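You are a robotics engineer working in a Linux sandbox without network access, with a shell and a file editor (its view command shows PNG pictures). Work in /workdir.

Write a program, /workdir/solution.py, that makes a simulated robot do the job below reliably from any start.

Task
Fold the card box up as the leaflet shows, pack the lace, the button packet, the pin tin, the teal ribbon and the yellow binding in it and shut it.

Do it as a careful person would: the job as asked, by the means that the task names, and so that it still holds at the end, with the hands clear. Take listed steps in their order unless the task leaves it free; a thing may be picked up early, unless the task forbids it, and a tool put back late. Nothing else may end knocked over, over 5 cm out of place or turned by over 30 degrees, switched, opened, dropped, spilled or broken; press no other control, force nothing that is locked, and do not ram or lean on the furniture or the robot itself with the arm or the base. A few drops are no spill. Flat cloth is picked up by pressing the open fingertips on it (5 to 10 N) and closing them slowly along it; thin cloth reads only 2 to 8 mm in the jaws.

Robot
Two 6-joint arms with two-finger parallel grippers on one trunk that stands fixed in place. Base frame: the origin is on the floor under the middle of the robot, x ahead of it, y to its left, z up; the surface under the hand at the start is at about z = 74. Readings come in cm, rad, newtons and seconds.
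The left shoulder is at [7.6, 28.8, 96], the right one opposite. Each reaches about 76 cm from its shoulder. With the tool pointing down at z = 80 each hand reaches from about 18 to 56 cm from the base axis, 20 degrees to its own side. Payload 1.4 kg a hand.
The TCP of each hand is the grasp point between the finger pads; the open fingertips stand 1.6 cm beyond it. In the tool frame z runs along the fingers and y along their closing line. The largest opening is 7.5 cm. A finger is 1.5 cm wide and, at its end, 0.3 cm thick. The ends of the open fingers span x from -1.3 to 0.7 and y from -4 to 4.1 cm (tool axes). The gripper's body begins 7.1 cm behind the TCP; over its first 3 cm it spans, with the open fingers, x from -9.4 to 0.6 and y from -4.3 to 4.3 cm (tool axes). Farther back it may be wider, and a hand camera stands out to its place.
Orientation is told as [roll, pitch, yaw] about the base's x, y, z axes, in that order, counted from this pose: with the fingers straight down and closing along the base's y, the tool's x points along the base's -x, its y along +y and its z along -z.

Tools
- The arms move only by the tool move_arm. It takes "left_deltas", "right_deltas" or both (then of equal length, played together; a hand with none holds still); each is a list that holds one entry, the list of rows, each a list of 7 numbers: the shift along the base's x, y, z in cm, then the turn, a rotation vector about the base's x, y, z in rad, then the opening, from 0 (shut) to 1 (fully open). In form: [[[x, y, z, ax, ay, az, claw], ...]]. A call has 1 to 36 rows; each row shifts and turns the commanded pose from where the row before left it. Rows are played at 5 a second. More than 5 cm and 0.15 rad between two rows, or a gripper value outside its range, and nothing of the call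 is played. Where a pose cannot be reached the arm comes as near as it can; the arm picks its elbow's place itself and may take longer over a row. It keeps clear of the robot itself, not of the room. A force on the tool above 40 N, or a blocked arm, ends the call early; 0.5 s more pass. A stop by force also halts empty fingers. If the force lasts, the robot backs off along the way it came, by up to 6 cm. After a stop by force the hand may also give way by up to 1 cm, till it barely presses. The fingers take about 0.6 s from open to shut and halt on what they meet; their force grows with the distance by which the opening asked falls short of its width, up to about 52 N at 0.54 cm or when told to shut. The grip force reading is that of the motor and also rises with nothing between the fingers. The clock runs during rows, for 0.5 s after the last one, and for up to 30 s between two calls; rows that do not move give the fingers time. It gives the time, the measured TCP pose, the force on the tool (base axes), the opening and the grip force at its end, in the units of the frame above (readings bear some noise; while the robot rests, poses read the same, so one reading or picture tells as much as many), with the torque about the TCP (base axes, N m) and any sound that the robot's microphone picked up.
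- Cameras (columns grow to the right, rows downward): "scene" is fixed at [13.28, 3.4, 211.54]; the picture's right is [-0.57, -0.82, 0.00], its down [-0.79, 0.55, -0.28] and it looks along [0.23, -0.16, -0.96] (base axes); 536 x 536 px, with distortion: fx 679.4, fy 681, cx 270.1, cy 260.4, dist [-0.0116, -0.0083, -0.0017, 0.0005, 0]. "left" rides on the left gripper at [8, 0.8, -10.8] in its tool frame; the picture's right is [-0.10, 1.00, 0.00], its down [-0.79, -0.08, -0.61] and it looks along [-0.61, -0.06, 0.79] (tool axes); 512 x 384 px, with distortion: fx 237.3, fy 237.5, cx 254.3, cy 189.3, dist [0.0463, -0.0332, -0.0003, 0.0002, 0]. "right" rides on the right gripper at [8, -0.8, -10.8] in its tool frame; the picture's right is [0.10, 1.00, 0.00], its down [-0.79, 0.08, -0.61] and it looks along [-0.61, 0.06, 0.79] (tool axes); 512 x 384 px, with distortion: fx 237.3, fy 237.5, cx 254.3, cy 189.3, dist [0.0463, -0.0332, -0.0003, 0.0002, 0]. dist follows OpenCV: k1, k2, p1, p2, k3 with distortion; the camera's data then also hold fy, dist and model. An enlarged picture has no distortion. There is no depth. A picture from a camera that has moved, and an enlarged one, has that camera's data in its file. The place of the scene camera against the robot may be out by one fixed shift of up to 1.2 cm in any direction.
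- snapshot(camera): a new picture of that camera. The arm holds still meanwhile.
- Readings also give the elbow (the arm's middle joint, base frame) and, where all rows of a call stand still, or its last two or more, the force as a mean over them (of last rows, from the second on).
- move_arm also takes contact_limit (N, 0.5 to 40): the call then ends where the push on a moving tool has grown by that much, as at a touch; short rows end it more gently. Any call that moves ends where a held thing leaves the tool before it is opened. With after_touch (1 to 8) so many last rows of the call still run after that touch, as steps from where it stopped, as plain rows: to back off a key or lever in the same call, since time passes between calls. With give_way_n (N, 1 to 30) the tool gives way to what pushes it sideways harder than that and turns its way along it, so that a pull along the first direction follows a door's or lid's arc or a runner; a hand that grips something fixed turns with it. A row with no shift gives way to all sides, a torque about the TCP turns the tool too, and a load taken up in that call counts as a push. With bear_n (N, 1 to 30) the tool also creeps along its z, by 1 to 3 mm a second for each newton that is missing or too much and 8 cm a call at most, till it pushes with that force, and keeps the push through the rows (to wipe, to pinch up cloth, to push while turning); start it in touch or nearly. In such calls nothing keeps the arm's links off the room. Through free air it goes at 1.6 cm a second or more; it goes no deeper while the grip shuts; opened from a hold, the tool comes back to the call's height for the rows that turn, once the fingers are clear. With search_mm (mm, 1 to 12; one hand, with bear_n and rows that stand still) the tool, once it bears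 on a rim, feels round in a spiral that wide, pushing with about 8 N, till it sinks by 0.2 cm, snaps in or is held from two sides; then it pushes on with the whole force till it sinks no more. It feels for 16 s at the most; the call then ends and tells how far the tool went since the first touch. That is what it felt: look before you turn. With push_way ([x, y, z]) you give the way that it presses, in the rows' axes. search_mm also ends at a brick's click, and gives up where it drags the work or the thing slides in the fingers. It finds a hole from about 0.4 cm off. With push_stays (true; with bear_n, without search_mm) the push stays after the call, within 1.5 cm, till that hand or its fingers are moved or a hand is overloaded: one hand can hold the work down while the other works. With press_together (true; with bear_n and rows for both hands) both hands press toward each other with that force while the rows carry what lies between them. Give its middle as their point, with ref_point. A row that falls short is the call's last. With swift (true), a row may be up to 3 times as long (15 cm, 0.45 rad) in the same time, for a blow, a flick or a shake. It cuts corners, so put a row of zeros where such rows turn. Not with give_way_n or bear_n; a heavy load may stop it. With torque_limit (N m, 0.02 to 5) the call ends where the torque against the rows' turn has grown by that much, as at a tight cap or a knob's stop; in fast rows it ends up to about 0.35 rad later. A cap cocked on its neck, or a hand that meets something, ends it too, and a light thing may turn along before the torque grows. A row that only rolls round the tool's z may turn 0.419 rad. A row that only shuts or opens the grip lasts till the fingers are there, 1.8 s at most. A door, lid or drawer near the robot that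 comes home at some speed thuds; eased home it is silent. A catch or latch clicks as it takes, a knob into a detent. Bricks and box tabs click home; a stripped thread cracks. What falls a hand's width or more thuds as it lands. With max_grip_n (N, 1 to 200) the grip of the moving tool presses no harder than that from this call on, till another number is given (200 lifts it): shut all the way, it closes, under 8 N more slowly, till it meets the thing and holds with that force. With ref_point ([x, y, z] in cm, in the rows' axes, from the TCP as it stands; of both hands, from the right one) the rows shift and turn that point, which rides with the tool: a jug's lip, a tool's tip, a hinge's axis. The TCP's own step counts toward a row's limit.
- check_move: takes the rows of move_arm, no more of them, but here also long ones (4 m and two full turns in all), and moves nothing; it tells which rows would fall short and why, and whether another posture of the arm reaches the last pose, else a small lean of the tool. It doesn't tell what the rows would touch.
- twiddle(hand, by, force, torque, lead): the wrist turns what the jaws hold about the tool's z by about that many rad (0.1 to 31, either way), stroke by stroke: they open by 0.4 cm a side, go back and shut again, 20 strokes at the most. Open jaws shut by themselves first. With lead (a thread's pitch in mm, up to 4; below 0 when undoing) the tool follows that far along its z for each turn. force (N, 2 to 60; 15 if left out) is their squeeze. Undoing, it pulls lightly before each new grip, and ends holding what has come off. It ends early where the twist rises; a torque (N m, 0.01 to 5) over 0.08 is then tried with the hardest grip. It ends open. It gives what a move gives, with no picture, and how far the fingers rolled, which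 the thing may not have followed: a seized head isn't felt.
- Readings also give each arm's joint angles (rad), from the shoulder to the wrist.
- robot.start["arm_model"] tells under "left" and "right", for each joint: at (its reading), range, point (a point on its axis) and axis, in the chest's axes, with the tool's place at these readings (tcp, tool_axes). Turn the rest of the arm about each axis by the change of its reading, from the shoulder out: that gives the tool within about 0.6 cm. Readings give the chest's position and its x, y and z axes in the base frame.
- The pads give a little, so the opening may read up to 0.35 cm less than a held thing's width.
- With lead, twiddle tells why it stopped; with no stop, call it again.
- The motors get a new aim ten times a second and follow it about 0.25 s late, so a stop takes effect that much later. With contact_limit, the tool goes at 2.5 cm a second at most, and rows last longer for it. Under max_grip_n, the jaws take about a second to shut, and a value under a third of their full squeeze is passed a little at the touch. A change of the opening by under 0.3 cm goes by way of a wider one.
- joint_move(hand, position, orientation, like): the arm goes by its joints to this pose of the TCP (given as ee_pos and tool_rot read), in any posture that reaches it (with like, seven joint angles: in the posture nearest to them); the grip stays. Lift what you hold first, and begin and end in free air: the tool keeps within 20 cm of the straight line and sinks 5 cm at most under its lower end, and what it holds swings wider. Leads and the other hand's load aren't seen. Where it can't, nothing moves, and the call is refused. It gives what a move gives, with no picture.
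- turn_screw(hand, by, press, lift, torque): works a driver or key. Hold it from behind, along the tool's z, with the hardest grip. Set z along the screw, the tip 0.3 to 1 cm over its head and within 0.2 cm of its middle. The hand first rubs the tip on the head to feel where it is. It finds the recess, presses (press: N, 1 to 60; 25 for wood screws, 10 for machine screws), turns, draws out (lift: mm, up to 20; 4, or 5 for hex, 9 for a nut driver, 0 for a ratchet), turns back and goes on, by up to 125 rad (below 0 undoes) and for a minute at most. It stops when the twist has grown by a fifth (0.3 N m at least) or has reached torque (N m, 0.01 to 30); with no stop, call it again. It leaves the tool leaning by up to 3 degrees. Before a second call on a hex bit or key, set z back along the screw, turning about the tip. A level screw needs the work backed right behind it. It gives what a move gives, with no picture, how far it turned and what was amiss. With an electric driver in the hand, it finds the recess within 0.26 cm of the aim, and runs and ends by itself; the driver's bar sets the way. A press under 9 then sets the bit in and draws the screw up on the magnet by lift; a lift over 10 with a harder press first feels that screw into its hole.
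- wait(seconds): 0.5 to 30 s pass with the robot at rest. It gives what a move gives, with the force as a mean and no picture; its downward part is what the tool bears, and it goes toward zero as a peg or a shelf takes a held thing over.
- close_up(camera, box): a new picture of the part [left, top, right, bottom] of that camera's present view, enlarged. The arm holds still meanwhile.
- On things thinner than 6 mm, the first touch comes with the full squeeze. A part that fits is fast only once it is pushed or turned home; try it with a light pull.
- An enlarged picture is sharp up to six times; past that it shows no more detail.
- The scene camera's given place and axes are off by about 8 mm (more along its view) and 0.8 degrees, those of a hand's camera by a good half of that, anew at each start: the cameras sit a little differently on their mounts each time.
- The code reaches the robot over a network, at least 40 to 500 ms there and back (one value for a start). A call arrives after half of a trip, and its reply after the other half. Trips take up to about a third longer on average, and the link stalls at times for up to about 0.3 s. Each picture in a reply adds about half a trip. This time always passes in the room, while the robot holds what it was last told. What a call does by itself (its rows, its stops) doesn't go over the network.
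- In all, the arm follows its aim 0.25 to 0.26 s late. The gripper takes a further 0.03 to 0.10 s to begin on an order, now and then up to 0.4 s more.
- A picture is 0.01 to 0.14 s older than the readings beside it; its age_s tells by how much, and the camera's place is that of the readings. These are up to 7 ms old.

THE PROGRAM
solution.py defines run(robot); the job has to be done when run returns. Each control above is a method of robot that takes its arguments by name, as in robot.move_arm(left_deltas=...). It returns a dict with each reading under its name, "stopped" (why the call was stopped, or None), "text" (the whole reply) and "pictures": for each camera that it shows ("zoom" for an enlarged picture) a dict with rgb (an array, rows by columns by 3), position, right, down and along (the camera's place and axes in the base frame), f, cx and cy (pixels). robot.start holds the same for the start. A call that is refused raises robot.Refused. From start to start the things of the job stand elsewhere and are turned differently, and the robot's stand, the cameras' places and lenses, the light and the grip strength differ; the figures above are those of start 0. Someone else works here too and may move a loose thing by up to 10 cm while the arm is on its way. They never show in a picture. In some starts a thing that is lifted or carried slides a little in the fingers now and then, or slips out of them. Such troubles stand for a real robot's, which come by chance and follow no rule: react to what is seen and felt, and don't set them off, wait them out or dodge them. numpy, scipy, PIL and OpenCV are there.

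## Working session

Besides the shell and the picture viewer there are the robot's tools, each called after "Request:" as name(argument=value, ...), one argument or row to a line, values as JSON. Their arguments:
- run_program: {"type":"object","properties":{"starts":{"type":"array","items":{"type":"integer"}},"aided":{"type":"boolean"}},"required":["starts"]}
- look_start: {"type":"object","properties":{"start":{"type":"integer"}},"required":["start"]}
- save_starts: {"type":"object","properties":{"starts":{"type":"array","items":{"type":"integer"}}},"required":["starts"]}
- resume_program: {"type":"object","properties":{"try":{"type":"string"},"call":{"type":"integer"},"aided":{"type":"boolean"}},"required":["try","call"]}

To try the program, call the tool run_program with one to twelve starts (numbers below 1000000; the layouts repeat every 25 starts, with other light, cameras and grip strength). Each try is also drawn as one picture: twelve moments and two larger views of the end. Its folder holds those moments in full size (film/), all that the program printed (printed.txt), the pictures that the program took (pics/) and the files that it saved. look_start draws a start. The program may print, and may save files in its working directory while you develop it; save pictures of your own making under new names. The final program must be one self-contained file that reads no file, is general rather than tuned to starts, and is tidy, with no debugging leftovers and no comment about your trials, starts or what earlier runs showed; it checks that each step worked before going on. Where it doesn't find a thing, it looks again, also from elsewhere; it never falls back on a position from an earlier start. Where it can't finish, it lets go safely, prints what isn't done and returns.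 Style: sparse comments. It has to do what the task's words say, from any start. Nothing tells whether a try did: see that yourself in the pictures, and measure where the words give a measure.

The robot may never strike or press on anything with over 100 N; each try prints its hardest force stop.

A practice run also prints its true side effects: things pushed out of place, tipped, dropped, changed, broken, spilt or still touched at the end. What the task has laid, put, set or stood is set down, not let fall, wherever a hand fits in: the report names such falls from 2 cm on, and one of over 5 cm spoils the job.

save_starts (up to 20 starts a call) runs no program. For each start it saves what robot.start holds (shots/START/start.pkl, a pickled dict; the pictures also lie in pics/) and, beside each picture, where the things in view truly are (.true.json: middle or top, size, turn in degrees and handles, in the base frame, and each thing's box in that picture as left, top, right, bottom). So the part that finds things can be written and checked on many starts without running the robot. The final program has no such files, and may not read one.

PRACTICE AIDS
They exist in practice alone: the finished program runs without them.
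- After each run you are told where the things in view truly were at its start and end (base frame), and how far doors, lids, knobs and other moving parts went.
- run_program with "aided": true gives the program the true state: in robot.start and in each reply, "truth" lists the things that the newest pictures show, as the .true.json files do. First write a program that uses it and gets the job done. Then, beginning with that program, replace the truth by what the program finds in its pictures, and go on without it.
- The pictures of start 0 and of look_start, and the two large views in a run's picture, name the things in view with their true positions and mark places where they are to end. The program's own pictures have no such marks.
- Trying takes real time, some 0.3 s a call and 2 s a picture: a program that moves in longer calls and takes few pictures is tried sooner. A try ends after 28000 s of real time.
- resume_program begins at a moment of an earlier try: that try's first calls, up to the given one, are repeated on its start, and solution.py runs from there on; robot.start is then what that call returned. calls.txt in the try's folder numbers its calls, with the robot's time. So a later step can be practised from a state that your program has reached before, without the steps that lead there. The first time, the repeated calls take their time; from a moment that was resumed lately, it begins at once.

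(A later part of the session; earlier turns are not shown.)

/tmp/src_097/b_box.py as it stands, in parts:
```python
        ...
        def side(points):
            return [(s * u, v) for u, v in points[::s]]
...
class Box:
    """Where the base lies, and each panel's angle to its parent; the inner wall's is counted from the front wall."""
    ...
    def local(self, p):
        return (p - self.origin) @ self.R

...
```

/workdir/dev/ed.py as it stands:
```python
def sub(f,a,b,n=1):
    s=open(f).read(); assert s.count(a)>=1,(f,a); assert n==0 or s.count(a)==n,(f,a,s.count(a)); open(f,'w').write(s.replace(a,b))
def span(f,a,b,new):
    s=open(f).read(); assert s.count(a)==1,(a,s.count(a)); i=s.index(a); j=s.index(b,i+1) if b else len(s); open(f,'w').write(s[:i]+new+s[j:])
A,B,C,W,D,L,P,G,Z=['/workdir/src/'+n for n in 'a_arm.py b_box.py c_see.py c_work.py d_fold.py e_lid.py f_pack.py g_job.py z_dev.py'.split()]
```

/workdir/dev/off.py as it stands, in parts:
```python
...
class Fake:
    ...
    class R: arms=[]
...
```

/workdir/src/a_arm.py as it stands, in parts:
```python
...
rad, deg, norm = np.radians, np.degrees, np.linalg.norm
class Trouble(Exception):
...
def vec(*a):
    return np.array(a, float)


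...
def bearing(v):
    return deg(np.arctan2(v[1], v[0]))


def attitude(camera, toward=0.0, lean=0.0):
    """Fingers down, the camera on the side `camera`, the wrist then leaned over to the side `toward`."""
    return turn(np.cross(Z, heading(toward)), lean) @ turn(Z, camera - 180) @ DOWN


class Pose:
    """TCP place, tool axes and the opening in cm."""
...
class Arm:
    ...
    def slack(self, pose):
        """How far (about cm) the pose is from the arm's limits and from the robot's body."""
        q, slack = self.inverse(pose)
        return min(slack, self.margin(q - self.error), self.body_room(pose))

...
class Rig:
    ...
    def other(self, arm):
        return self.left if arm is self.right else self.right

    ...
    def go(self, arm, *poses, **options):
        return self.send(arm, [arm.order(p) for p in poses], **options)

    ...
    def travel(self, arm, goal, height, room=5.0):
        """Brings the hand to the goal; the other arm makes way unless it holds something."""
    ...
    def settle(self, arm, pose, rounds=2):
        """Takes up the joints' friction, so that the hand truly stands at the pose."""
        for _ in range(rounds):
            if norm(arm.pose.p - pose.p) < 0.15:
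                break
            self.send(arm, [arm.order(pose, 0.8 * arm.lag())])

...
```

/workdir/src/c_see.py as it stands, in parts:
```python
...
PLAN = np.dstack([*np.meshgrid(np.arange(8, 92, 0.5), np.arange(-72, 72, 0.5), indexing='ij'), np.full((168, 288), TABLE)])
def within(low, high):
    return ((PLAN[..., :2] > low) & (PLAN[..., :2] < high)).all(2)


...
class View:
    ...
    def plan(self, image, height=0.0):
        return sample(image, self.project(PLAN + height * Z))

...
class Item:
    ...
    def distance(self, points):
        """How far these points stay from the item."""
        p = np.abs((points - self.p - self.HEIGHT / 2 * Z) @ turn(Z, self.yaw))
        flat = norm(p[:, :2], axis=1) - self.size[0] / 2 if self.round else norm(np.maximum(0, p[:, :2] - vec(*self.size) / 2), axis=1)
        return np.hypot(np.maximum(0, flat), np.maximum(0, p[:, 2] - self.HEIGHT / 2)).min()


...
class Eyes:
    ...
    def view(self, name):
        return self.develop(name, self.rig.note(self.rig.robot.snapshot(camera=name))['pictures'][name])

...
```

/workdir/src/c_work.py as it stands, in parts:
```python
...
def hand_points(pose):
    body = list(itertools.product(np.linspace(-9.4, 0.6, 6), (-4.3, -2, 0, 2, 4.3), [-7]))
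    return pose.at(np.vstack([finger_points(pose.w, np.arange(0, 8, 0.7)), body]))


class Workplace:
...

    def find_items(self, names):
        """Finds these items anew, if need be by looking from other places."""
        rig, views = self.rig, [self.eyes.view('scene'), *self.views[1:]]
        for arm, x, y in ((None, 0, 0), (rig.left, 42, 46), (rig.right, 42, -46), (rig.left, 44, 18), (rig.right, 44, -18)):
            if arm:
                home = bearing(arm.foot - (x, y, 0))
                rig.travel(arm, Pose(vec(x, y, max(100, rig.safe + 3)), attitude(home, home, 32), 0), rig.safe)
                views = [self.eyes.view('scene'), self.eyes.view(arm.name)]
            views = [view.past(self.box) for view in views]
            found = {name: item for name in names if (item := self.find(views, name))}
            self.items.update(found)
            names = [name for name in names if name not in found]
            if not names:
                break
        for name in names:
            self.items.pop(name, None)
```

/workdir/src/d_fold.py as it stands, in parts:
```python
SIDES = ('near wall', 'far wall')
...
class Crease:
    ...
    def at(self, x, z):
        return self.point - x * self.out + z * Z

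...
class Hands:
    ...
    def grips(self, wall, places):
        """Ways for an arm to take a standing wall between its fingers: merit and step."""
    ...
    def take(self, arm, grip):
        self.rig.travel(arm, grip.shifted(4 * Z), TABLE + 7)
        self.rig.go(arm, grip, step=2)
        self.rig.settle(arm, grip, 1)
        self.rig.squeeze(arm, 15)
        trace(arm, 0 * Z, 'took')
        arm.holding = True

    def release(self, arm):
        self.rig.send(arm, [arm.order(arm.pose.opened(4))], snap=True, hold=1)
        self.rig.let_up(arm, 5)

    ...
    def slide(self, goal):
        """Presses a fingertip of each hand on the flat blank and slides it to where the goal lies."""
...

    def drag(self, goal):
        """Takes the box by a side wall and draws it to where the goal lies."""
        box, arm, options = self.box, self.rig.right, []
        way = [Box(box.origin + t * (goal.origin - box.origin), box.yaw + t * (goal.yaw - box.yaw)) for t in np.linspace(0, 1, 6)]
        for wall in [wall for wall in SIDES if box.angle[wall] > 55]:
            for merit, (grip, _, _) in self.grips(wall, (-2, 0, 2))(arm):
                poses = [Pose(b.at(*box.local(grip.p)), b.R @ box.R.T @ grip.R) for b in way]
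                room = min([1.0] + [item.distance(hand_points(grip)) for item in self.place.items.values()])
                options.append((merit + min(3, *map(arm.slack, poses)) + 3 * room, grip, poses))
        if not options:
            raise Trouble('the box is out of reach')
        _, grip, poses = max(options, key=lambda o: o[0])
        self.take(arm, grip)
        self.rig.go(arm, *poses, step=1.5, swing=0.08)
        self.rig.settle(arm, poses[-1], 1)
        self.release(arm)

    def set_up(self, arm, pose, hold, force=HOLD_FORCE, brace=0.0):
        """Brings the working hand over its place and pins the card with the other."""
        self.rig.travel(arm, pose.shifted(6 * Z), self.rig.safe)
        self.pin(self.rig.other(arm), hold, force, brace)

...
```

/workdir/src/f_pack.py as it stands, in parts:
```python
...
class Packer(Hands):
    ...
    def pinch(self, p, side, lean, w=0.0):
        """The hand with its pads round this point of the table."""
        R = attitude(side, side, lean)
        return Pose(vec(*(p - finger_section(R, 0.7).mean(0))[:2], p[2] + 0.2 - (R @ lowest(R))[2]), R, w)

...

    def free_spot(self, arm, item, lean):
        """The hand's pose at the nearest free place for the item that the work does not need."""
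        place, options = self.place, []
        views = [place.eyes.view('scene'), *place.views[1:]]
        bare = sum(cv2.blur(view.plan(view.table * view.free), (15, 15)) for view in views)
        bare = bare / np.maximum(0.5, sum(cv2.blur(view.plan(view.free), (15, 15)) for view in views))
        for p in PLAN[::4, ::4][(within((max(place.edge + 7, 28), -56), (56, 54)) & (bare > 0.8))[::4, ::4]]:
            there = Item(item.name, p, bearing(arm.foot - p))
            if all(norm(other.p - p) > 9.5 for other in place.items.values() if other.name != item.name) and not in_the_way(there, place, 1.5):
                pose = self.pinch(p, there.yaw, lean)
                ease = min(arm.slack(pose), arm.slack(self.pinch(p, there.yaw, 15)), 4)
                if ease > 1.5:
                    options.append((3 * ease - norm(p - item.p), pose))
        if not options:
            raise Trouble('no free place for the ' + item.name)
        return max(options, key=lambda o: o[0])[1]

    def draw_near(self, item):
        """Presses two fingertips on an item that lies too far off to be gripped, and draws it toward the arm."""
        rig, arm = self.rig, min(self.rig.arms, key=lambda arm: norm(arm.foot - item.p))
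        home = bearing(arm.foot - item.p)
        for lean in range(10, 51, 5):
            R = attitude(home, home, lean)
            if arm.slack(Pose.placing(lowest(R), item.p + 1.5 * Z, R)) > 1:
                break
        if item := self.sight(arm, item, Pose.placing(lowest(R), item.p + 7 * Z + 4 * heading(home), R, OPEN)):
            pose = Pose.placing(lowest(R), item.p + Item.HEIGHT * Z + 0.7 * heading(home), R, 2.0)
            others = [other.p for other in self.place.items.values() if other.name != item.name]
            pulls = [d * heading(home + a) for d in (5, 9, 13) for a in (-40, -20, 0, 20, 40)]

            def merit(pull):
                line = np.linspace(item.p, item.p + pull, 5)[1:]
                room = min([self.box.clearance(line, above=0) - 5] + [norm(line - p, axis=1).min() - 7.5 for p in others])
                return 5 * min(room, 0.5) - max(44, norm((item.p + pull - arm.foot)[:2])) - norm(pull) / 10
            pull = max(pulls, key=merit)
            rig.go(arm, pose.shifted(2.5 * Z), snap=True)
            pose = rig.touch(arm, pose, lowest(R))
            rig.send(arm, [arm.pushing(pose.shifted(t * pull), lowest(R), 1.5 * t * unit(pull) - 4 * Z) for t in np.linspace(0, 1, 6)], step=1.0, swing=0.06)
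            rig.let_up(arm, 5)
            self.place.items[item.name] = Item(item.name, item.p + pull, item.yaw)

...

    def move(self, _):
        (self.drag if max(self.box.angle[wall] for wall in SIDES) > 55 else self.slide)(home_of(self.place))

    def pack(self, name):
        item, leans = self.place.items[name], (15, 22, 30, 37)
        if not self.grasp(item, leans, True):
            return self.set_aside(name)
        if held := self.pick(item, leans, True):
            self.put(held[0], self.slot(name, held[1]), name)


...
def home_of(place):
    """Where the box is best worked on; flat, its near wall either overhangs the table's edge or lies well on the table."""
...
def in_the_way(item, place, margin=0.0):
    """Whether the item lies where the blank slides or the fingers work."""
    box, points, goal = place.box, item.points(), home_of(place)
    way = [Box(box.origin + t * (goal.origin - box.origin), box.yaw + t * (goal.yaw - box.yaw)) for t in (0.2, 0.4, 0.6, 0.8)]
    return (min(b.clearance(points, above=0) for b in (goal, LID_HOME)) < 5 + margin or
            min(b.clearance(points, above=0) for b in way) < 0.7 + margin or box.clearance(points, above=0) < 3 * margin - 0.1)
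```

```bash
cd /workdir && sed -n '/^def climb/,/^def fit_box/p' src/c_see.py; sed -n '/^def find_table_edge/,$p' src/c_see.py
```

```text
def climb(score, state, moves, sizes):
    """Pattern search: `state.changed(move times size)` is kept wherever it scores better."""
    best = score(state)
    for size in sizes:
        for move in moves:
            for sign in (size, -size):
                before = best
                while (value := score(tried := state.changed({k: sign * v for k, v in move.items()}))) > best:
                    best, state = value, tried
                if best > before:
                    break
    return state


class View:
    """An undistorted picture, its camera's pose, and maps of what its pixels show."""

    def __init__(self, picture, pose, rig):
        self.pose, self.f, self.c = pose, vec(picture['f'], picture.get('fy', picture['f'])), vec(picture['cx'], picture['cy'])
        K, dist = np.array([[self.f[0], 0, self.c[0]], [0, self.f[1], self.c[1]], [0, 0, 1]]), vec(*picture.get('dist', np.zeros(5)))
        self.rgb = cv2.GaussianBlur(cv2.undistort(picture['rgb'].astype('f4'), K, dist), (0, 0), 0.6) + 6
        self.free = (cv2.undistort(np.ones(self.rgb.shape[:2], 'f4'), K, dist) > 0.99).astype('u1')
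        for arm in rig.arms:
            for shape in arm.shapes(pose.p):
                if ((shape - pose.p) @ pose.R[:, 2]).min() > 1:
                    fill(self.free, self.project(shape), 0)
        self.free = cv2.erode(self.free, np.ones((7, 7)), borderValue=0).astype('f4')
        self.tint = -np.diff(np.log(self.rgb), axis=2)

    def changed(self, **parts):
        view = copy.copy(self)
        vars(view).update(parts)
        return view

    def past(self, box):
        """The view less what the box's standing panels hide of the items."""
        free, level = self.free.copy(), TABLE + THICK + Item.HEIGHT
        for slab, (R, t) in zip(SLABS, box.frames().values()):
            if (points := slab @ R.T + t)[:, 2].max() > level:
                fill(free, self.project(np.maximum(points, (-999, -999, level))), 0)
        return self.changed(free=free, white=self.white * free)

    def table_colour(self):
        top = self.plan(np.dstack([self.tint, self.rgb[..., 1], self.free]))[within((33, -55), (59, 55))]
        return np.median(top[(top[:, 3] > 0.99) & (top[:, :2].sum(1) < 0.27) & (np.abs(top[:, 2] - 130) < 60), :3], 0)

    def balance(self, table):
        self.tint -= table[:2].astype('f4')
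        self.light = self.rgb[..., 1] / table[2]
        warmth = self.tint @ (CARD_TINT / (CARD_TINT @ CARD_TINT))
        other = (norm(self.tint - warmth[..., None] * CARD_TINT, axis=2) > 0.25) | (warmth > 2.4)
        self.card = (np.clip((warmth - 0.62) / 0.25, -1, 1) * ~other * self.free).astype('f4')
        grey = (self.free * (norm(self.tint, axis=2) < 0.07) * (np.abs(self.light - 1.05) < 0.5)).astype('f4')
        self.shade = self.light * (cv2.blur(grey, (121, 121)) + 0.03) / (cv2.blur(grey * self.light, (121, 121)) + 0.03)
        self.white = self.free * (self.shade > 1.25) * (norm(self.tint, axis=2) < 0.27)
        self.table = ((norm(self.tint, axis=2) < 0.07) & (np.abs(self.light - 1) < 0.42)).astype('f4')

    def colour(self, name):
        """Where the pixels have this item's colour."""
        a, b = np.moveaxis(self.tint, 2, 0)
        return self.free * {'lace': (self.shade < 0.66) & (np.hypot(a, b) < 0.25) & (a + b > 0.02), 'button packet': (a < -0.17) & (b < -0.2), 'pin tin': a > 0.65,
                            'teal ribbon': (a < -0.4) & (b > -0.15), 'yellow binding': (b > np.clip(0.38 + 2 * a, 0.55, 0.95)) & (np.abs(a - 0.15) < 0.3)}[name]

    def scale(self, point):
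        return self.f[0] / max(5.0, (point - self.pose.p) @ self.pose.R[:, 2])

    def cover(self, image, shapes, scale):
        """The sum of the image over these convex shapes, in square cm at this many pixels to the cm."""
        mask = np.zeros(image.shape, 'u1')
        for shape in shapes:
            fill(mask, self.project(shape))
        return cv2.mean(image, mask)[0] * cv2.countNonZero(mask) / scale ** 2

    def prepare(self, box):
        """Marks the thin dark lines that the card's cut edges make, and the steps in shade between its panels."""
        scale, shade = self.scale(box.origin), np.log(self.light)
        dark = cv2.morphologyEx(shade, cv2.MORPH_BLACKHAT, cv2.getStructuringElement(cv2.MORPH_ELLIPSE, (int(0.4 * scale) * 2 + 3,) * 2))
        dark = np.minimum(cv2.GaussianBlur(dark, (0, 0), 0.12 * scale) / 0.35, 1) - 0.45
        slopes = np.gradient(cv2.GaussianBlur(shade, (0, 0), 0.2 * scale) * scale)
        self.marks, self.box_scale = (np.dstack([dark, *slopes, np.ones_like(dark)]) * self.free[..., None]).astype('f4'), scale

    def match(self, R, t):
        """How well panels that stand so explain the picture: by their outline, and by the cut edges in sight."""
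        slabs = [SLABS[k] @ R[k].T + t[k] for k in range(len(R))]
        P, N = (np.einsum('nij,nj->ni', R[EDGE_PANEL], a) for a in (EDGE_POINT, EDGE_NORMAL))
        P += t[EDGE_PANEL]
        eye, ends = (self.pose.p - t)[:, None] @ R, (P - t[:, None]) @ R
        hit = eye + (ends - eye) * (eye[..., 2:] / (eye[..., 2:] - ends[..., 2:]))
        hidden = ((eye[..., 2] * ends[..., 2] < 0) & (np.abs(ends[..., 2]) > 0.1) &
                  (hit[..., :2] > BOUNDS[:, :1, :2]).all(2) & (hit[..., :2] < BOUNDS[:, 1:, :2]).all(2)).any(0)
        facing = np.clip(2 * ((self.pose.p - P) * N).sum(1) / norm(self.pose.p - P, axis=1) - 0.3, 0, 1)
        pixels = self.project(P)
        (dark, down, right, free), along = sample(self.marks, pixels[None])[0].T, self.project(P + 0.1 * np.cross(N, R[EDGE_PANEL, :, 2])) - pixels
        step = np.minimum(np.abs(right * along[:, 1] - down * along[:, 0]) / (norm(along, axis=1) + 1e-6) / 0.6, 1) - 0.4 * free
        return self.cover(self.card, slabs, self.box_scale) + ~hidden @ (0.5 * facing * dark + 0.4 * step)

    def project(self, points, pose=None):
        d = (points - (pose or self.pose).p) @ (pose or self.pose).R
        return d[..., :2] / np.maximum(d[..., 2:], 0.1) * self.f + self.c

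    def plan(self, image, height=0.0):
        return sample(image, self.project(PLAN + height * Z))

    def outline_fit(self, box):
        """The camera's pose that lays the flat blank's outline on the picture's, a pivot, and the pose's covariance about it."""
        N = EDGE_NORMAL[EDGE_OPEN] @ box.R.T
        P = EDGE_POINT[EDGE_OPEN] @ box.R.T + box.origin
        P[:, 2] += np.where(((self.pose.p - P) * N).sum(1) > 0, 0.2, THICK)
        pivot = P[np.argsort(norm(P - self.pose.p, axis=1))[:150]].mean(0)
        warm, x = self.rgb[..., 0] - self.rgb[..., 2], np.zeros(6)

        def camera(x):
            return Pose(pivot + x[:3] + rot(x[3:]) @ (self.pose.p - pivot), rot(x[3:]) @ self.pose.R)
        for reach, noise in ((30, 10), (24, 6), (16, 4), (10, 2.5), (6, 1.5), (4, 1), (4, 0.7)):
            pixels, beside = self.project(P, camera(x)), self.project(P + 0.05 * np.cross(N, Z), camera(x))
            n = (beside - pixels)[:, ::-1] * (-1, 1)
            n *= (np.sign(((self.project(P + 0.05 * N, camera(x)) - pixels) * n).sum(1)) / (norm(n, axis=1) + 1e-9))[:, None]
            s = np.arange(-reach - 3, reach + 3.1, 0.5)
            card, tone = (sample(image, pixels[:, None] + s[:, None] * n[:, None]) for image in (self.card, warm))
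            drop, s = np.maximum(0, tone[:, 4:-8] - tone[:, 8:-4]) / np.maximum(tone[:, :-12], 15), s[6:-6]
            merit = drop * np.maximum(0, card[:, :-12]) * np.maximum(0, -card[:, 12:]) * np.exp(-(s / reach) ** 2 / 2)
            weight = drop ** 2 * (np.abs(s - s[merit.argmax(1), None]) < 1.6) + 1e-9
            seen, ok = sample(self.free, pixels[None])[0] > 0.99, merit.max(1) > 0.12
            target = pixels + (weight @ s / weight.sum(1))[:, None] * n

            def misses(x):
                return ((self.project(P[ok], camera(x)) - target[ok]) * n[ok]).sum(1)
            x, information = solve(lambda x: np.r_[misses(x) / noise, x / np.repeat((1, 0.05), 3)], x, 2)
        if (np.abs(misses(x)) < 1.5).sum() > max(50, 0.6 * seen.sum()):
            return camera(x), pivot, 25 * np.linalg.inv(information) + np.diag(np.repeat((0.1, 0.004), 3) ** 2)


def search(views, box, yaws):
    """The box at the place and turn, anywhere on the table, where its shape covers most card."""
    plans, best = [view.plan(view.card, THICK) for view in views], (-np.inf, box)
    for yaw in yaws:
        turned, total = Box(box.origin, yaw, box.angle), 0
        for view, plan in zip(views, plans):
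            shape = np.zeros((161, 161), 'f4')
            for outline, (R, t) in zip(OUTLINES, turned.frames().values()):
                rays = outline @ R.T + t - view.pose.p
                fill(shape, 80 + 2 * (view.pose.p + rays * (TABLE + THICK - view.pose.p[2]) / rays[:, 2:] - box.origin)[:, 1::-1])
            total = total + cv2.filter2D(plan, -1, shape, borderType=cv2.BORDER_CONSTANT)
        total = np.where(within((22, -38), (66, 30)), total, -np.inf)
        if total.max() > best[0]:
            best = total.max(), Box(PLAN.reshape(-1, 3)[total.argmax()], yaw, box.angle)
    return best[1]


def fit_box(views, guess, loose=(), fixed=(), moves=()):
def find_table_edge(views):
    """The x of the table's near edge."""
    table, known = 0, 1e-3
    for view in views:
        weight = view.plan(view.free * (view.card < 0.5)) * within((0, -48), (99, 48))
        table, known = table + (view.plan(view.table) * weight).sum(1), known + weight.sum(1)
    step = np.convolve(table / known, np.repeat((1, -1), 4), 'same')
    return PLAN[np.argmax(step * (PLAN[:, 0, 0] > 12) * (PLAN[:, 0, 0] < 42)), 0, 0]


class Item:
    SIZES = {'lace': (7.4, 5.0), 'button packet': (5.5, 4.0), 'pin tin': (4.8, 4.8), 'teal ribbon': (5.0, 5.0), 'yellow binding': (5.0, 5.0)}
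    HEIGHT = 1.8

    def __init__(self, name, p, yaw=0.0):
        self.name, self.p, self.yaw, self.size = name, vec(*p[:2], TABLE), yaw, self.SIZES[name]
        self.round = self.size[0] == self.size[1]

    def changed(self, steps):
        return Item(self.name, self.p + (steps.get('x', 0), steps.get('y', 0), 0), self.yaw + steps.get('yaw', 0))

    def points(self, size=None, heights=(0, HEIGHT)):
        rim = heading(np.arange(0, 360, 22.5)[:, None]) if self.round else vec((1, 1, 0), (1, -1, 0), (-1, -1, 0), (-1, 1, 0))
        rim = self.p + (rim * (*(size or self.size), 0) / 2) @ turn(Z, self.yaw).T
        return np.vstack([rim + z * Z for z in heights])

    def match(self, view, colour, scale):
        """How well the item explains the picture; the lace is wound round the middle of a white card."""
        if self.name != 'lace':
            return view.cover(2 * np.maximum(colour, view.white) - view.free, [self.points()], scale)
        wound, card, white = self.points((5.3, 4.9), (0.1, 1.7)), self.points((7.4, 4.6), [0.9]), 4 * view.white - 1.5 * view.free
        return view.cover(2 * colour - view.free - white, [wound], scale) + view.cover(white, [wound, card], scale)

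    def distance(self, points):
        """How far these points stay from the item."""
        p = np.abs((points - self.p - self.HEIGHT / 2 * Z) @ turn(Z, self.yaw))
        flat = norm(p[:, :2], axis=1) - self.size[0] / 2 if self.round else norm(np.maximum(0, p[:, :2] - vec(*self.size) / 2), axis=1)
        return np.hypot(np.maximum(0, flat), np.maximum(0, p[:, 2] - self.HEIGHT / 2)).min()


def find_item(views, name, where, tray):
    """The item, if the views show it within the part `where` of the plan; what lies in the tray counts first."""
    def share(images, size):
        return (sum(cv2.blur(view.plan(image, 1.6), (size, size)) for view, image in zip(views, images)) /
                np.maximum(0.9, sum(cv2.blur(view.plan(view.free, 1.6), (size, size)) for view in views)))
    colours = [view.colour(name) for view in views]
    merit = share(colours, 7) - 1.5 * np.maximum(0, share(colours, 29) - 0.2) * ~tray
    likely = where & (share([view.free * np.maximum(view.table, view.card) for view in views], 29) > 0.3)
    if name == 'lace':
        likely &= share([view.white for view in views], 19) > 0.015
    for view in views:
        likely &= cv2.blur(view.plan(view.table * view.free, 1.6), (13, 13)) < 0.92
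    merit *= np.maximum(likely, 1.3 * tray)
    if merit.max() < 0.33:
        return None
    return fit_item(views, Item(name, PLAN.reshape(-1, 3)[merit.argmax()]), range(0, 180, 15))


def fit_item(views, item, turns=(0,)):
    def score(item):
        return sum(map(item.match, views, colours, scales))
    colours, scales, moves = [view.colour(item.name) for view in views], [view.scale(item.p + Z) for view in views], [{'x': 0.1}, {'y': 0.1}]
    item = climb(score, item, moves, (5,))
    item = max((climb(score, item.changed({'yaw': yaw}), moves, (4, 2)) for yaw in turns[:1 if item.round else None]), key=score)
    return climb(score, item, moves + [{'yaw': 2}] * (not item.round), (3, 1, 0.5))


class Eyes:
    """Takes pictures, and learns from the flat blank how the cameras sit and what the joints' readings are off by."""

    def __init__(self, rig):
        self.rig, self.colour, self.overview = rig, {}, rig.robot.start['pictures']['scene']
        self.mounts = dict.fromkeys(('scene', 'left', 'right'), np.zeros(6))
        self.sightings, self.touches, self.places = [], [], []

    def camera(self, name, picture, q):
        p, R = vec(*picture['position']), Rotation.from_matrix(np.c_[picture['right'], picture['down'], picture['along']]).as_matrix()
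        if name != 'scene':
            arm = getattr(self.rig, name)
            read, true = arm.posed(q, 0), arm.posed(q + arm.error, 0)
            p, R = true.at((p - read.p) @ read.R), true.R @ read.R.T @ R
        return Pose(p + R @ self.mounts[name][:3], R @ rot(self.mounts[name][3:]))

    def develop(self, name, picture):
        source = name, {k: v for k, v in picture.items() if k != 'rgb'}, None if name == 'scene' else getattr(self.rig, name).q
        view = View(picture, self.camera(*source), self.rig)
        if name not in self.colour:
            self.colour[name] = view.table_colour()
        view.balance(self.colour[name])
        view.source = source
        return view

    def view(self, name):
        return self.develop(name, self.rig.note(self.rig.robot.snapshot(camera=name))['pictures'][name])

    def zoom(self, points):
        """The scene camera's picture of these points, enlarged."""
        whole = self.develop('scene', self.overview)
        pixels, size = whole.project(points), vec(*whole.free.shape[::-1])
        half = np.clip(0.56 * np.ptp(pixels, axis=0).max() + 8, 45, size.min() / 2)
        middle = np.clip((pixels.min(0) + pixels.max(0)) / 2, half, size - half)
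        reply = self.rig.robot.close_up(camera='scene', box=[int(a) for a in (*(middle - half), *(middle + half))])
        return self.develop('scene', self.rig.note(reply)['pictures']['zoom'])

    def sight(self, view, box):
        """Notes where the view's camera stands against the blank, which lies about as `box` says."""
        fit = view.outline_fit(box) or view.outline_fit(box := search([view], box, box.yaw + np.arange(-12, 13, 3)))
        if fit:
            pose, pivot, covariance = fit
            whiten = np.linalg.inv(np.linalg.cholesky(covariance)) @ np.kron(np.eye(2), box.R)
            self.sightings.append((view.source, len(self.places) - 1, box.R.T @ pose.R, box.local(pivot), (pivot - pose.p) @ pose.R, whiten))
            self.adjust()
        return bool(fit)

    def adjust(self):
        def take(x):
            self.rig.left.error, self.rig.right.error, *mounts = x[:30].reshape(5, 6)
            self.mounts, self.places = dict(zip(self.mounts, mounts)), [Box(p[:2], p[2]) for p in x[30:].reshape(-1, 3)]

        def residuals(x):
            take(x)
            out = [x[:30] / spread, [(arm.posed(q + arm.error, 0).at(point)[2] - TABLE - THICK) / 0.1 for arm, q, point in self.touches]]
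            for source, place, R, pivot, seen_at, whiten in self.sightings:
                pose, box = self.camera(*source), self.places[place]
                out.append(whiten @ np.r_[box.local(pose.at(seen_at)) - pivot, rotvec(box.R.T @ pose.R @ R.T)])
            return np.concatenate([*out, (x - start)[30:] / 10])
        spread = np.r_[[0.03, 0.03, 0.03, 0.06, 0.06, 0.06] * 2, np.repeat((2, 0.03, 0.6, 0.012, 0.6, 0.012), 3)]
        start = np.r_[self.rig.left.error, self.rig.right.error, np.ravel([*self.mounts.values()]),
                      np.ravel([(*box.origin[:2], box.yaw) for box in self.places])]
        take(solve(residuals, start, 4)[0])
```

```bash
cd /workdir && python3 - <<'E'
import sys; sys.path.insert(0,'dev')
from ed import *
span(W,"""    def find_items(self, names):""","""            views = [view.past""",'''    def survey(self, arm, x, y):
        """Views of the table beyond this point on the arm's own side."""
        home = bearing(arm.foot - (x, -arm.sign * y, 0))
        self.rig.travel(arm, Pose(vec(x, -arm.sign * y, max(100, self.rig.safe + 3)), attitude(home, home, 16), 0), self.rig.safe)
        return [self.eyes.view('scene'), self.eyes.view(arm.name)]

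    def find_items(self, names):
        """Finds these items anew, if need be by looking from other places."""
        for lookout in (None, *((arm, *spot) for spot in ((32, 40), (48, 38), (42, 16)) for arm in self.rig.arms)):
            views = self.survey(*lookout) if lookout else [self.eyes.view('scene'), *self.views[1:]]
''')
span(P,"""    def free_spot(self""","""    def draw_near""",'''    def free_spot(self, arm, item, lean):
        """The hand's pose at the nearest free place for the item that the work does not need."""
        place, options = self.place, []
        views = [place.eyes.view('scene'), *place.views[1:]]
        for lookout, spacing in ((None, 9.5), ((28, 38), 9.5), ((30, 22), 8)):
            views += place.survey(arm, *lookout) if lookout else []
            bare = sum(cv2.blur(view.plan(view.table * view.free), (15, 15)) for view in views)
            bare = bare / np.maximum(0.5, sum(cv2.blur(view.plan(view.free), (15, 15)) for view in views))
            for p in PLAN[::4, ::4][(within((max(place.edge + 7, 28), -56), (56, 54)) & (bare > 0.8))[::4, ::4]]:
                there = Item(item.name, p, bearing(arm.foot - p))
                if all(norm(other.p - p) > spacing for other in place.items.values() if other.name != item.name) and not in_the_way(there, place, 1.5):
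                    pose = self.pinch(p, there.yaw, lean)
                    ease = min(arm.slack(pose), arm.slack(self.pinch(p, there.yaw, 15)), 4)
                    if ease > 1.5:
                        options.append((3 * ease - norm(p - item.p), pose))
            if options:
                return max(options, key=lambda o: o[0])[1]
        raise Trouble('no free place for the ' + item.name)

''')
span(P,"""    def move(self, _):""","""    def pack(self""",'''    def move(self, _):
        if not self.drag(home_of(self.place)):
            if self.box.angle['back'] > 15:
                raise Trouble('the box is out of reach')
            self.slide(home_of(self.place))

''')
span(D,"""    def drag(self, goal):""","""    def set_up""",'''    def drag(self, goal):
        """Takes the box by a side wall and draws it to where the goal lies; False if no wall can be taken."""
        box, options = self.box, []
        way = [Box(box.origin + t * (goal.origin - box.origin), box.yaw + t * (goal.yaw - box.yaw)) for t in np.linspace(0, 1, 6)]
        for arm, wall in itertools.product(self.rig.arms, [wall for wall in SIDES if box.angle[wall] > 55]):
            for merit, (grip, _, _) in self.grips(wall, (-2, 0, 2))(arm):
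                poses = [Pose(b.at(*box.local(grip.p)), b.R @ box.R.T @ grip.R) for b in way]
                room = min([1.0] + [item.distance(hand_points(grip)) for item in self.place.items.values()])
                options.append((merit + min(3, *map(arm.slack, poses)) + 3 * room + arm.sign, arm, grip, poses))
        if options:
            _, arm, grip, poses = max(options, key=lambda o: o[0])
            self.take(arm, grip)
            self.rig.go(arm, *poses, step=1.5, swing=0.08)
            self.rig.settle(arm, poses[-1], 1)
            self.release(arm)
        return bool(options)

''')
E
cat > /tmp/e4.py <<'E'
import sys; sys.path.insert(0,'/workdir/dev')
from off import *
rig=Rig(Fake(3))
for arm in rig.arms:
  for x,y in ((32,40),(48,38),(42,16),(28,38),(30,22)):
    home=bearing(arm.foot-(x,-arm.sign*y,0))
    print(arm.name,x,y,[round(arm.slack(Pose(vec(x,-arm.sign*y,z),attitude(home,home,16),0)),1) for z in (100,104)])
E
python3 /tmp/e4.py; cat src/e_lid.py
```

```text
left 32 40 [np.float64(8.1), np.float64(4.9)]
left 48 38 [np.float64(3.9), np.float64(0.5)]
left 42 16 [np.float64(6.8), np.float64(3.2)]
left 28 38 [np.float64(6.8), np.float64(4.5)]
left 30 22 [np.float64(7.9), np.float64(4.7)]
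right 32 40 [np.float64(8.1), np.float64(4.9)]
right 48 38 [np.float64(3.9), np.float64(0.5)]
right 42 16 [np.float64(6.8), np.float64(3.2)]
right 28 38 [np.float64(6.8), np.float64(4.5)]
right 30 22 [np.float64(7.9), np.float64(4.7)]


class Flap:
    """A wing or the flap of the standing lid, taken between the fingers."""

    def __init__(self, box, name, back=0.0):
        _, hinge, out, _ = PANELS[name]
        R, t = box.changed({'back': -back}).frames()['lid']
        self.out, self.normal, self.up = R @ (*out, 0), R @ Z, R @ Y
        self.point = R @ (hinge[0], 28.25 if name == 'flap' else 25.2, 0) + t

    def axes(self, a):
        return self.out * cos(a) + self.normal * sin(a), self.normal * cos(a) - self.out * sin(a)

    def wing(self, a, tilt, w, r=2.9, lift=0.0):
        """From above, the camera on the side of the crease."""
        radial, _ = self.axes(a)
        z, x = -self.up * cos(tilt) - radial * sin(tilt), self.up * sin(tilt) - radial * cos(tilt)
        return Pose.placing(1.6 * Z, self.point + r * radial + lift * self.up, np.c_[x, np.cross(z, x), z], w)

    def flap(self, a, tilt, w, side, along=0.0, r=1.3):
        radial, _ = self.axes(a)
        axis = np.cross(self.up, self.normal)
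        z, x = -radial * cos(tilt) - axis * sin(tilt), side * (radial * sin(tilt) - axis * cos(tilt))
        return Pose.placing(1.6 * Z, self.point + r * radial + along * axis, np.c_[x, np.cross(z, x), z], w)


class Lid(Hands):
    """Raises the back wall with the lid, folds the lid's wings and flap, and shuts the box."""

    def tray_pins(self, states=()):
        return self.pins([self.box.at(u, v, THICK) for u in (-5, -2.5, 0, 3) for v in (-4, -2, 0)], 21, states=states)

    def raise_back(self, name):
        rig, box = self.rig, self.box
        if box.angle[name] < 14:
            self.loosen(name, [(u, 10.9) for u in (-1.5, 0, 1.5)], SIDES, 52, (-5.5, -4.5, -3.5))

        def behind(c, a):
            r, w = np.interp(a, [0, 15, 40, 70, 97, 120], [22.8, 22.3, 20.5, 19.5, 19, 17.5]), np.interp(a, [40, 90], [OPEN, 4])
            return c.pose(1, -r * cos(a), max(0.5, r * sin(a)), np.interp(a, [40, 95, 120], [-50, -35, -30]), w), c.tip(1, w), c.force(a, 0, 25 * (a > 10))
        creases = [Crease(box, name, along, camera, 0, 24.05) for along in (-3, 0, 3) for camera in (-1, 1)]
        arm, c, hold = self.pair([(0, rig.left, [behind(c, a) for a in (0, 40, 70, 90, 106)], c) for c in creases],
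                                 self.tray_pins([box.changed({'back': 90 - box.angle['back'], 'lid': 22 - box.angle['lid']})]))
        start = behind(c, 0)[0]
        self.set_up(arm, start.shifted(3.5 * c.out), hold, 21)
        rig.go(arm, start.shifted(3.5 * c.out), start)
        rig.send(arm, [arm.pushing(*behind(c, a)) for a in (10, 20, 30, 40, 55, 70, 85, 97, 106)], step=1.5, swing=0.08)
        trace(arm, c.tip(1, arm.width), 'raised')
        last = behind(c, 42)[0]
        rig.go(arm, *[behind(c, a)[0] for a in (95, 80, 65, 50)], last, last.shifted(-6 * last.R[:, 2]), step=2.5, swing=0.1)

    def twist(self, start, way, back, away):
        """Holds the tray with the right hand; the left one grips at the start, turns along the way, and lets go at the end of the way back.
        True if the card was still in the fingers at the end of the way."""
        rig = self.rig
        arm, _, hold = self.pair([(0, rig.left, [(pose, Z, 0 * Z) for pose in (start, *way[1::2])], None)], self.tray_pins())
        self.pin(rig.right, hold, 21)
        rig.travel(arm, start.shifted(away[0]), rig.safe + 1)
        rig.go(arm, start)
        rig.settle(arm, start, 1)
        rig.send(arm, [arm.sent.opened(0)], hold=2, max_grip_n=200)
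        trace(arm, 1.6 * Z, 'grip')
        held = arm.width > 0.08
        if held:
            held = rig.go(arm, *way, step=1.0, swing=0.11) and arm.width > 0.08
            trace(arm, 1.6 * Z, 'twisted')
            rig.go(arm, *back, step=1.2, swing=0.12)
        end = arm.sent
        rig.send(arm, [end.opened(3.5)], snap=True, hold=2)
        rig.send(arm, [end.opened(3.5).shifted(away[1])])
        return held

    def fold_wing(self, name):
        box, arm = self.box, self.rig.left
        flap, rise, far = Flap(box, name), 50 - box.angle['back'] - box.angle['lid'], name == 'far wing'
        rest = box.angle[name]

        def ease(a, tilt):
            return min(4, *(arm.slack(flap.wing(a, tilt, 5, lift=lift)) for lift in (0, 4))) - abs(a - rest) / 10 - abs(tilt - 10) / 30
        first, tilt = max(itertools.product(np.clip(rest + vec(0, 10, 20, 30, 40), 10, 90), (0, 10, 20, 30)), key=lambda k: ease(*k))

        def grip(a, w=0):
            raised = Flap(box, name, -np.interp(a, [first, 100, 150], [0, rise, rise - 8]))
            return raised.wing(a, np.interp(a, [max(40, first), 150], [tilt, 42 if far else 32]), w)
        way = [grip(a) for a in (45, 75, 105, 130, 145, 155, 163, 163 if far else 175) if a > first]
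        self.twist(grip(first, 6), way, [grip(a) for a in (140, 110, 85)], (4 * flap.up, 6 * Flap(box, name, -rise).up))

    def fold_flap(self, name):
        """The cameras see the folded flap poorly, so its angle is given where the grip tells it."""
        box = self.box
        lean, first = box.angle['back'] + box.angle['lid'] - 35, max(0, box.angle[name])

        def grip(a, w=0, r=1.3):
            return Flap(box, name, np.interp(a, [first + 20, 100], [0, lean])).flap(a, -30, w, 1, 0, r)
        if self.twist(grip(first, 6), [grip(a) for a in (25, 50, 75, 100, 110) if a > first], [grip(85), grip(60)],
                      (grip(first, 0, 6).p - grip(first).p, grip(60, 0, 7).p - grip(60).p)):
            return {name: 55}

    def spread_walls(self, _):
        """Leans both side walls out as far as their ears let them, so that the wings find room between them."""
        rig, box = self.rig, self.box

        def hooks(arm, wall):
            for v, camera, lean, roll in itertools.product((-1.5, 0), (-1, 1), (-24, -12, 0, 12, 24), (0, -9, -18)):
                c = Crease(box, wall, 0, camera, lean, 4.8)
                c.point = c.point + v * box.R @ Y
                pose = c.pose(-1, 2.0, 3.1, roll, 3.6)
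                centres, radii = (a[12:] for a in arm.bulk(pose))
                if arm.slack(pose) > 1.5 and min(box.clearance(hand_points(pose), [wall]), box.clearance(centres, radii=radii)) > 0.7:
                    yield -abs(lean) / 25 - roll / 30, (pose, Z, 0 * Z)
        _, near, far = self.pair([(merit, rig.left, [step], step[0]) for merit, step in hooks(rig.left, 'near wall')], lambda arm: hooks(arm, 'far wall'))
        hands = {rig.left: (near, -box.R @ X), rig.right: (far, box.R @ X)}
        for arm, (pose, _) in hands.items():
            rig.travel(arm, pose.shifted(-4 * pose.R[:, 2]), rig.safe if arm is rig.left else TABLE + 8, 8)
            rig.go(arm, pose)
            arm.holding = True
        rig.play({arm: [arm.pushing(pose.shifted(1.7 * out), 1.6 * Z, force * out) for force in (0, 3.5, 7)] for arm, (pose, out) in hands.items()}, step=0.8, hold=2)
        trace(rig.left, 1.6 * Z, 'spread')
        trace(rig.right, 1.6 * Z, 'spread')
        rig.play({arm: [arm.order(pose.shifted(by * out - up * pose.R[:, 2])) for by, up in ((1.7, 0), (0.4, 0), (0.4, 6))] for arm, (pose, out) in hands.items()}, step=1.2)
        rig.left.holding = rig.right.holding = False
        rig.park(rig.right)

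    def shut(self, name):
        """The left hand pushes the lid over while the right one stops the box; then the right one tucks the flap in.
        If a wing catches on a wall, the lid is let back, and the angles that it keeps are given."""
        rig, box, left, right = self.rig, self.box, self.rig.left, self.rig.right
        wide, start = 7.2, box.angle['back'] + box.angle['lid']
        self.place.shuts += 1

        def push(c, a, s=None, off=0.15):
            s, b = s or np.interp(a, [60, 75, 90, 110, 135], [13.5, 10, 7.5, 6.6, 6.2]), min(a, 90)
            pose = c.pose(-1, -4.8 * cos(b) - s * cos(a) - off * sin(a), 4.8 * sin(b) + s * sin(a) - off * cos(a),
                          np.interp(a, [90, 110, 135, 160], [-55, -50, -48, -38]), wide)
            return pose, c.tip(-1, wide), np.interp(a, [40, 90], [0, 24]) / s * (Z * cos(a) - c.out * sin(a))

        def corner(f, ajar, flap):
            """One fingertip on the lid, the other on the flap and above the front wall."""
            d, top, r = ajar - flap, vec(16.3 - 12.3 * cos(ajar), 4.95 + 12.3 * sin(ajar)), min(2.9, 15.29 * sin(ajar) - 0.55)
            across = top - (16.3 - 15.29 * cos(ajar) - r * cos(d) + 0.15 * sin(d), 4.8 + 15.29 * sin(ajar) + r * sin(d) + 0.15 * cos(d))
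            force = np.interp(flap, [55, 110], [0, 13]) / 2.9 * (f.out * sin(d) - Z * cos(d)) * (ajar > 10) - (1.5 if ajar > 10 else 2.5) * Z
            return f.pose(-1, *top, -bearing(across), norm(across)), f.tip(1, norm(across)), force

        def easiest(arm, crease, poses):
            options = [Crease(box, crease, 0, camera, lean, 1) for camera in (-1, 1) for lean in (-20, -10, 0, 10, 20)]
            return max(options, key=lambda c: min(map(arm.slack, poses(c))) - abs(c.lean) / 10)
        c = easiest(left, 'back', lambda c: [push(c, a)[0] for a in (35, 60, 90, 135, 160)])
        f = easiest(right, 'front', lambda f: [f.pose(0, -0.3, 3.3, -45, 0), corner(f, 30, 45)[0], corner(f, 10, 112)[0]])
        log('shut', c.camera, c.lean, f.camera, f.lean)
        backstop, ajar = c.pose(1, -0.2, 3.3, -50, wide), 31 if start < 140 else np.clip(181 - start, 12, 31)
        if start < 140:
            stop, start = f.pose(0, -0.5, 3.3, -45, 0), start - max(0, box.angle['lid']) / 4
            rig.travel(right, stop.shifted(f.out), TABLE + 8)
            rig.go(right, stop)
            rig.settle(right, stop, 1)
            right.holding = True
            first = push(c, start, 13.5, 2.5)[0]
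            rig.travel(left, first.shifted(6 * c.out), rig.safe)
            rig.go(left, first)
            rig.send(left, [left.pushing(*push(c, a)) for a in (start + 5, 60, 75, 90, 105, 115, 125, 135, 145, 152) if a > start], step=1.5, swing=0.08)
            trace(left, c.tip(-1, wide), 'pushed')
            if norm(left.pose.p - push(c, 152)[0].p) > 1.8 or norm(left.felt(c.tip(-1, wide))) > 9.5:
                rig.go(left, *[push(c, a)[0] for a in (125, 105, 90, 75)], push(c, 70, 12, 4)[0], step=2.0)
                log('the lid meets something')
                return {'back': 41, 'lid': 16}
            rig.go(right, f.pose(0, -4, 4, -45, 0), f.pose(0, -5, 14, -35, 0), corner(f, ajar, 48)[0].shifted(3 * Z), step=2.5)
        else:
            rig.travel(left, backstop.shifted(1.5 * c.out), rig.safe)
            left.holding = True
            rig.travel(right, corner(f, ajar, 48)[0].shifted(3 * Z), rig.safe, 0)
        rig.go(right, corner(f, ajar, 48)[0], step=2.5)
        rig.go(left, backstop)
        rig.follow(right, [corner(f, ajar, 60), corner(f, ajar, 85)])
        rig.bear(left, backstop, c.tip(1, wide), -2.5 * c.out)
        steps = [step for step in ((29, 118), (24, 118), (19, 116), (15, 114), (11, 110), (8.5, 98), (6.5, 85)) if step[0] < ajar]
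        rig.follow(right, [corner(f, *step) for step in ((ajar, 105), *steps)], limit=14)
        here = right.pose.opened(right.sent.w)
        rig.play({left: [left.order(backstop.shifted(0.3 * c.out))] * 2, right: [right.order(here), right.order(here.shifted(-4 * here.R[:, 2]))]}, step=1.0)
        trace(right, 1.6 * Z, 'off')
        self.press_lid(f)
        rig.go(left, left.pose.shifted(2 * c.out + 0.5 * Z).opened(wide))

    def press_lid(self, f):
        rig, arm = self.rig, self.rig.right
        flush = f.pose(0, 4.5, 4.95, -5, 0)
        rig.go(arm, arm.pose.opened(0).shifted(3 * Z), flush.shifted(6 * Z), snap=True)
        rig.go(arm, flush, step=0.8)
        for _ in range(3):
            above = (arm.pose.p - flush.p)[2]
            trace(arm, f.tip(0, 0), 'flush')
            if 0.12 < above < 2:
                rig.send(arm, [arm.sent.shifted(-min(above, 0.6) * Z)], step=0.5)
        rig.let_up(arm, 4)
```

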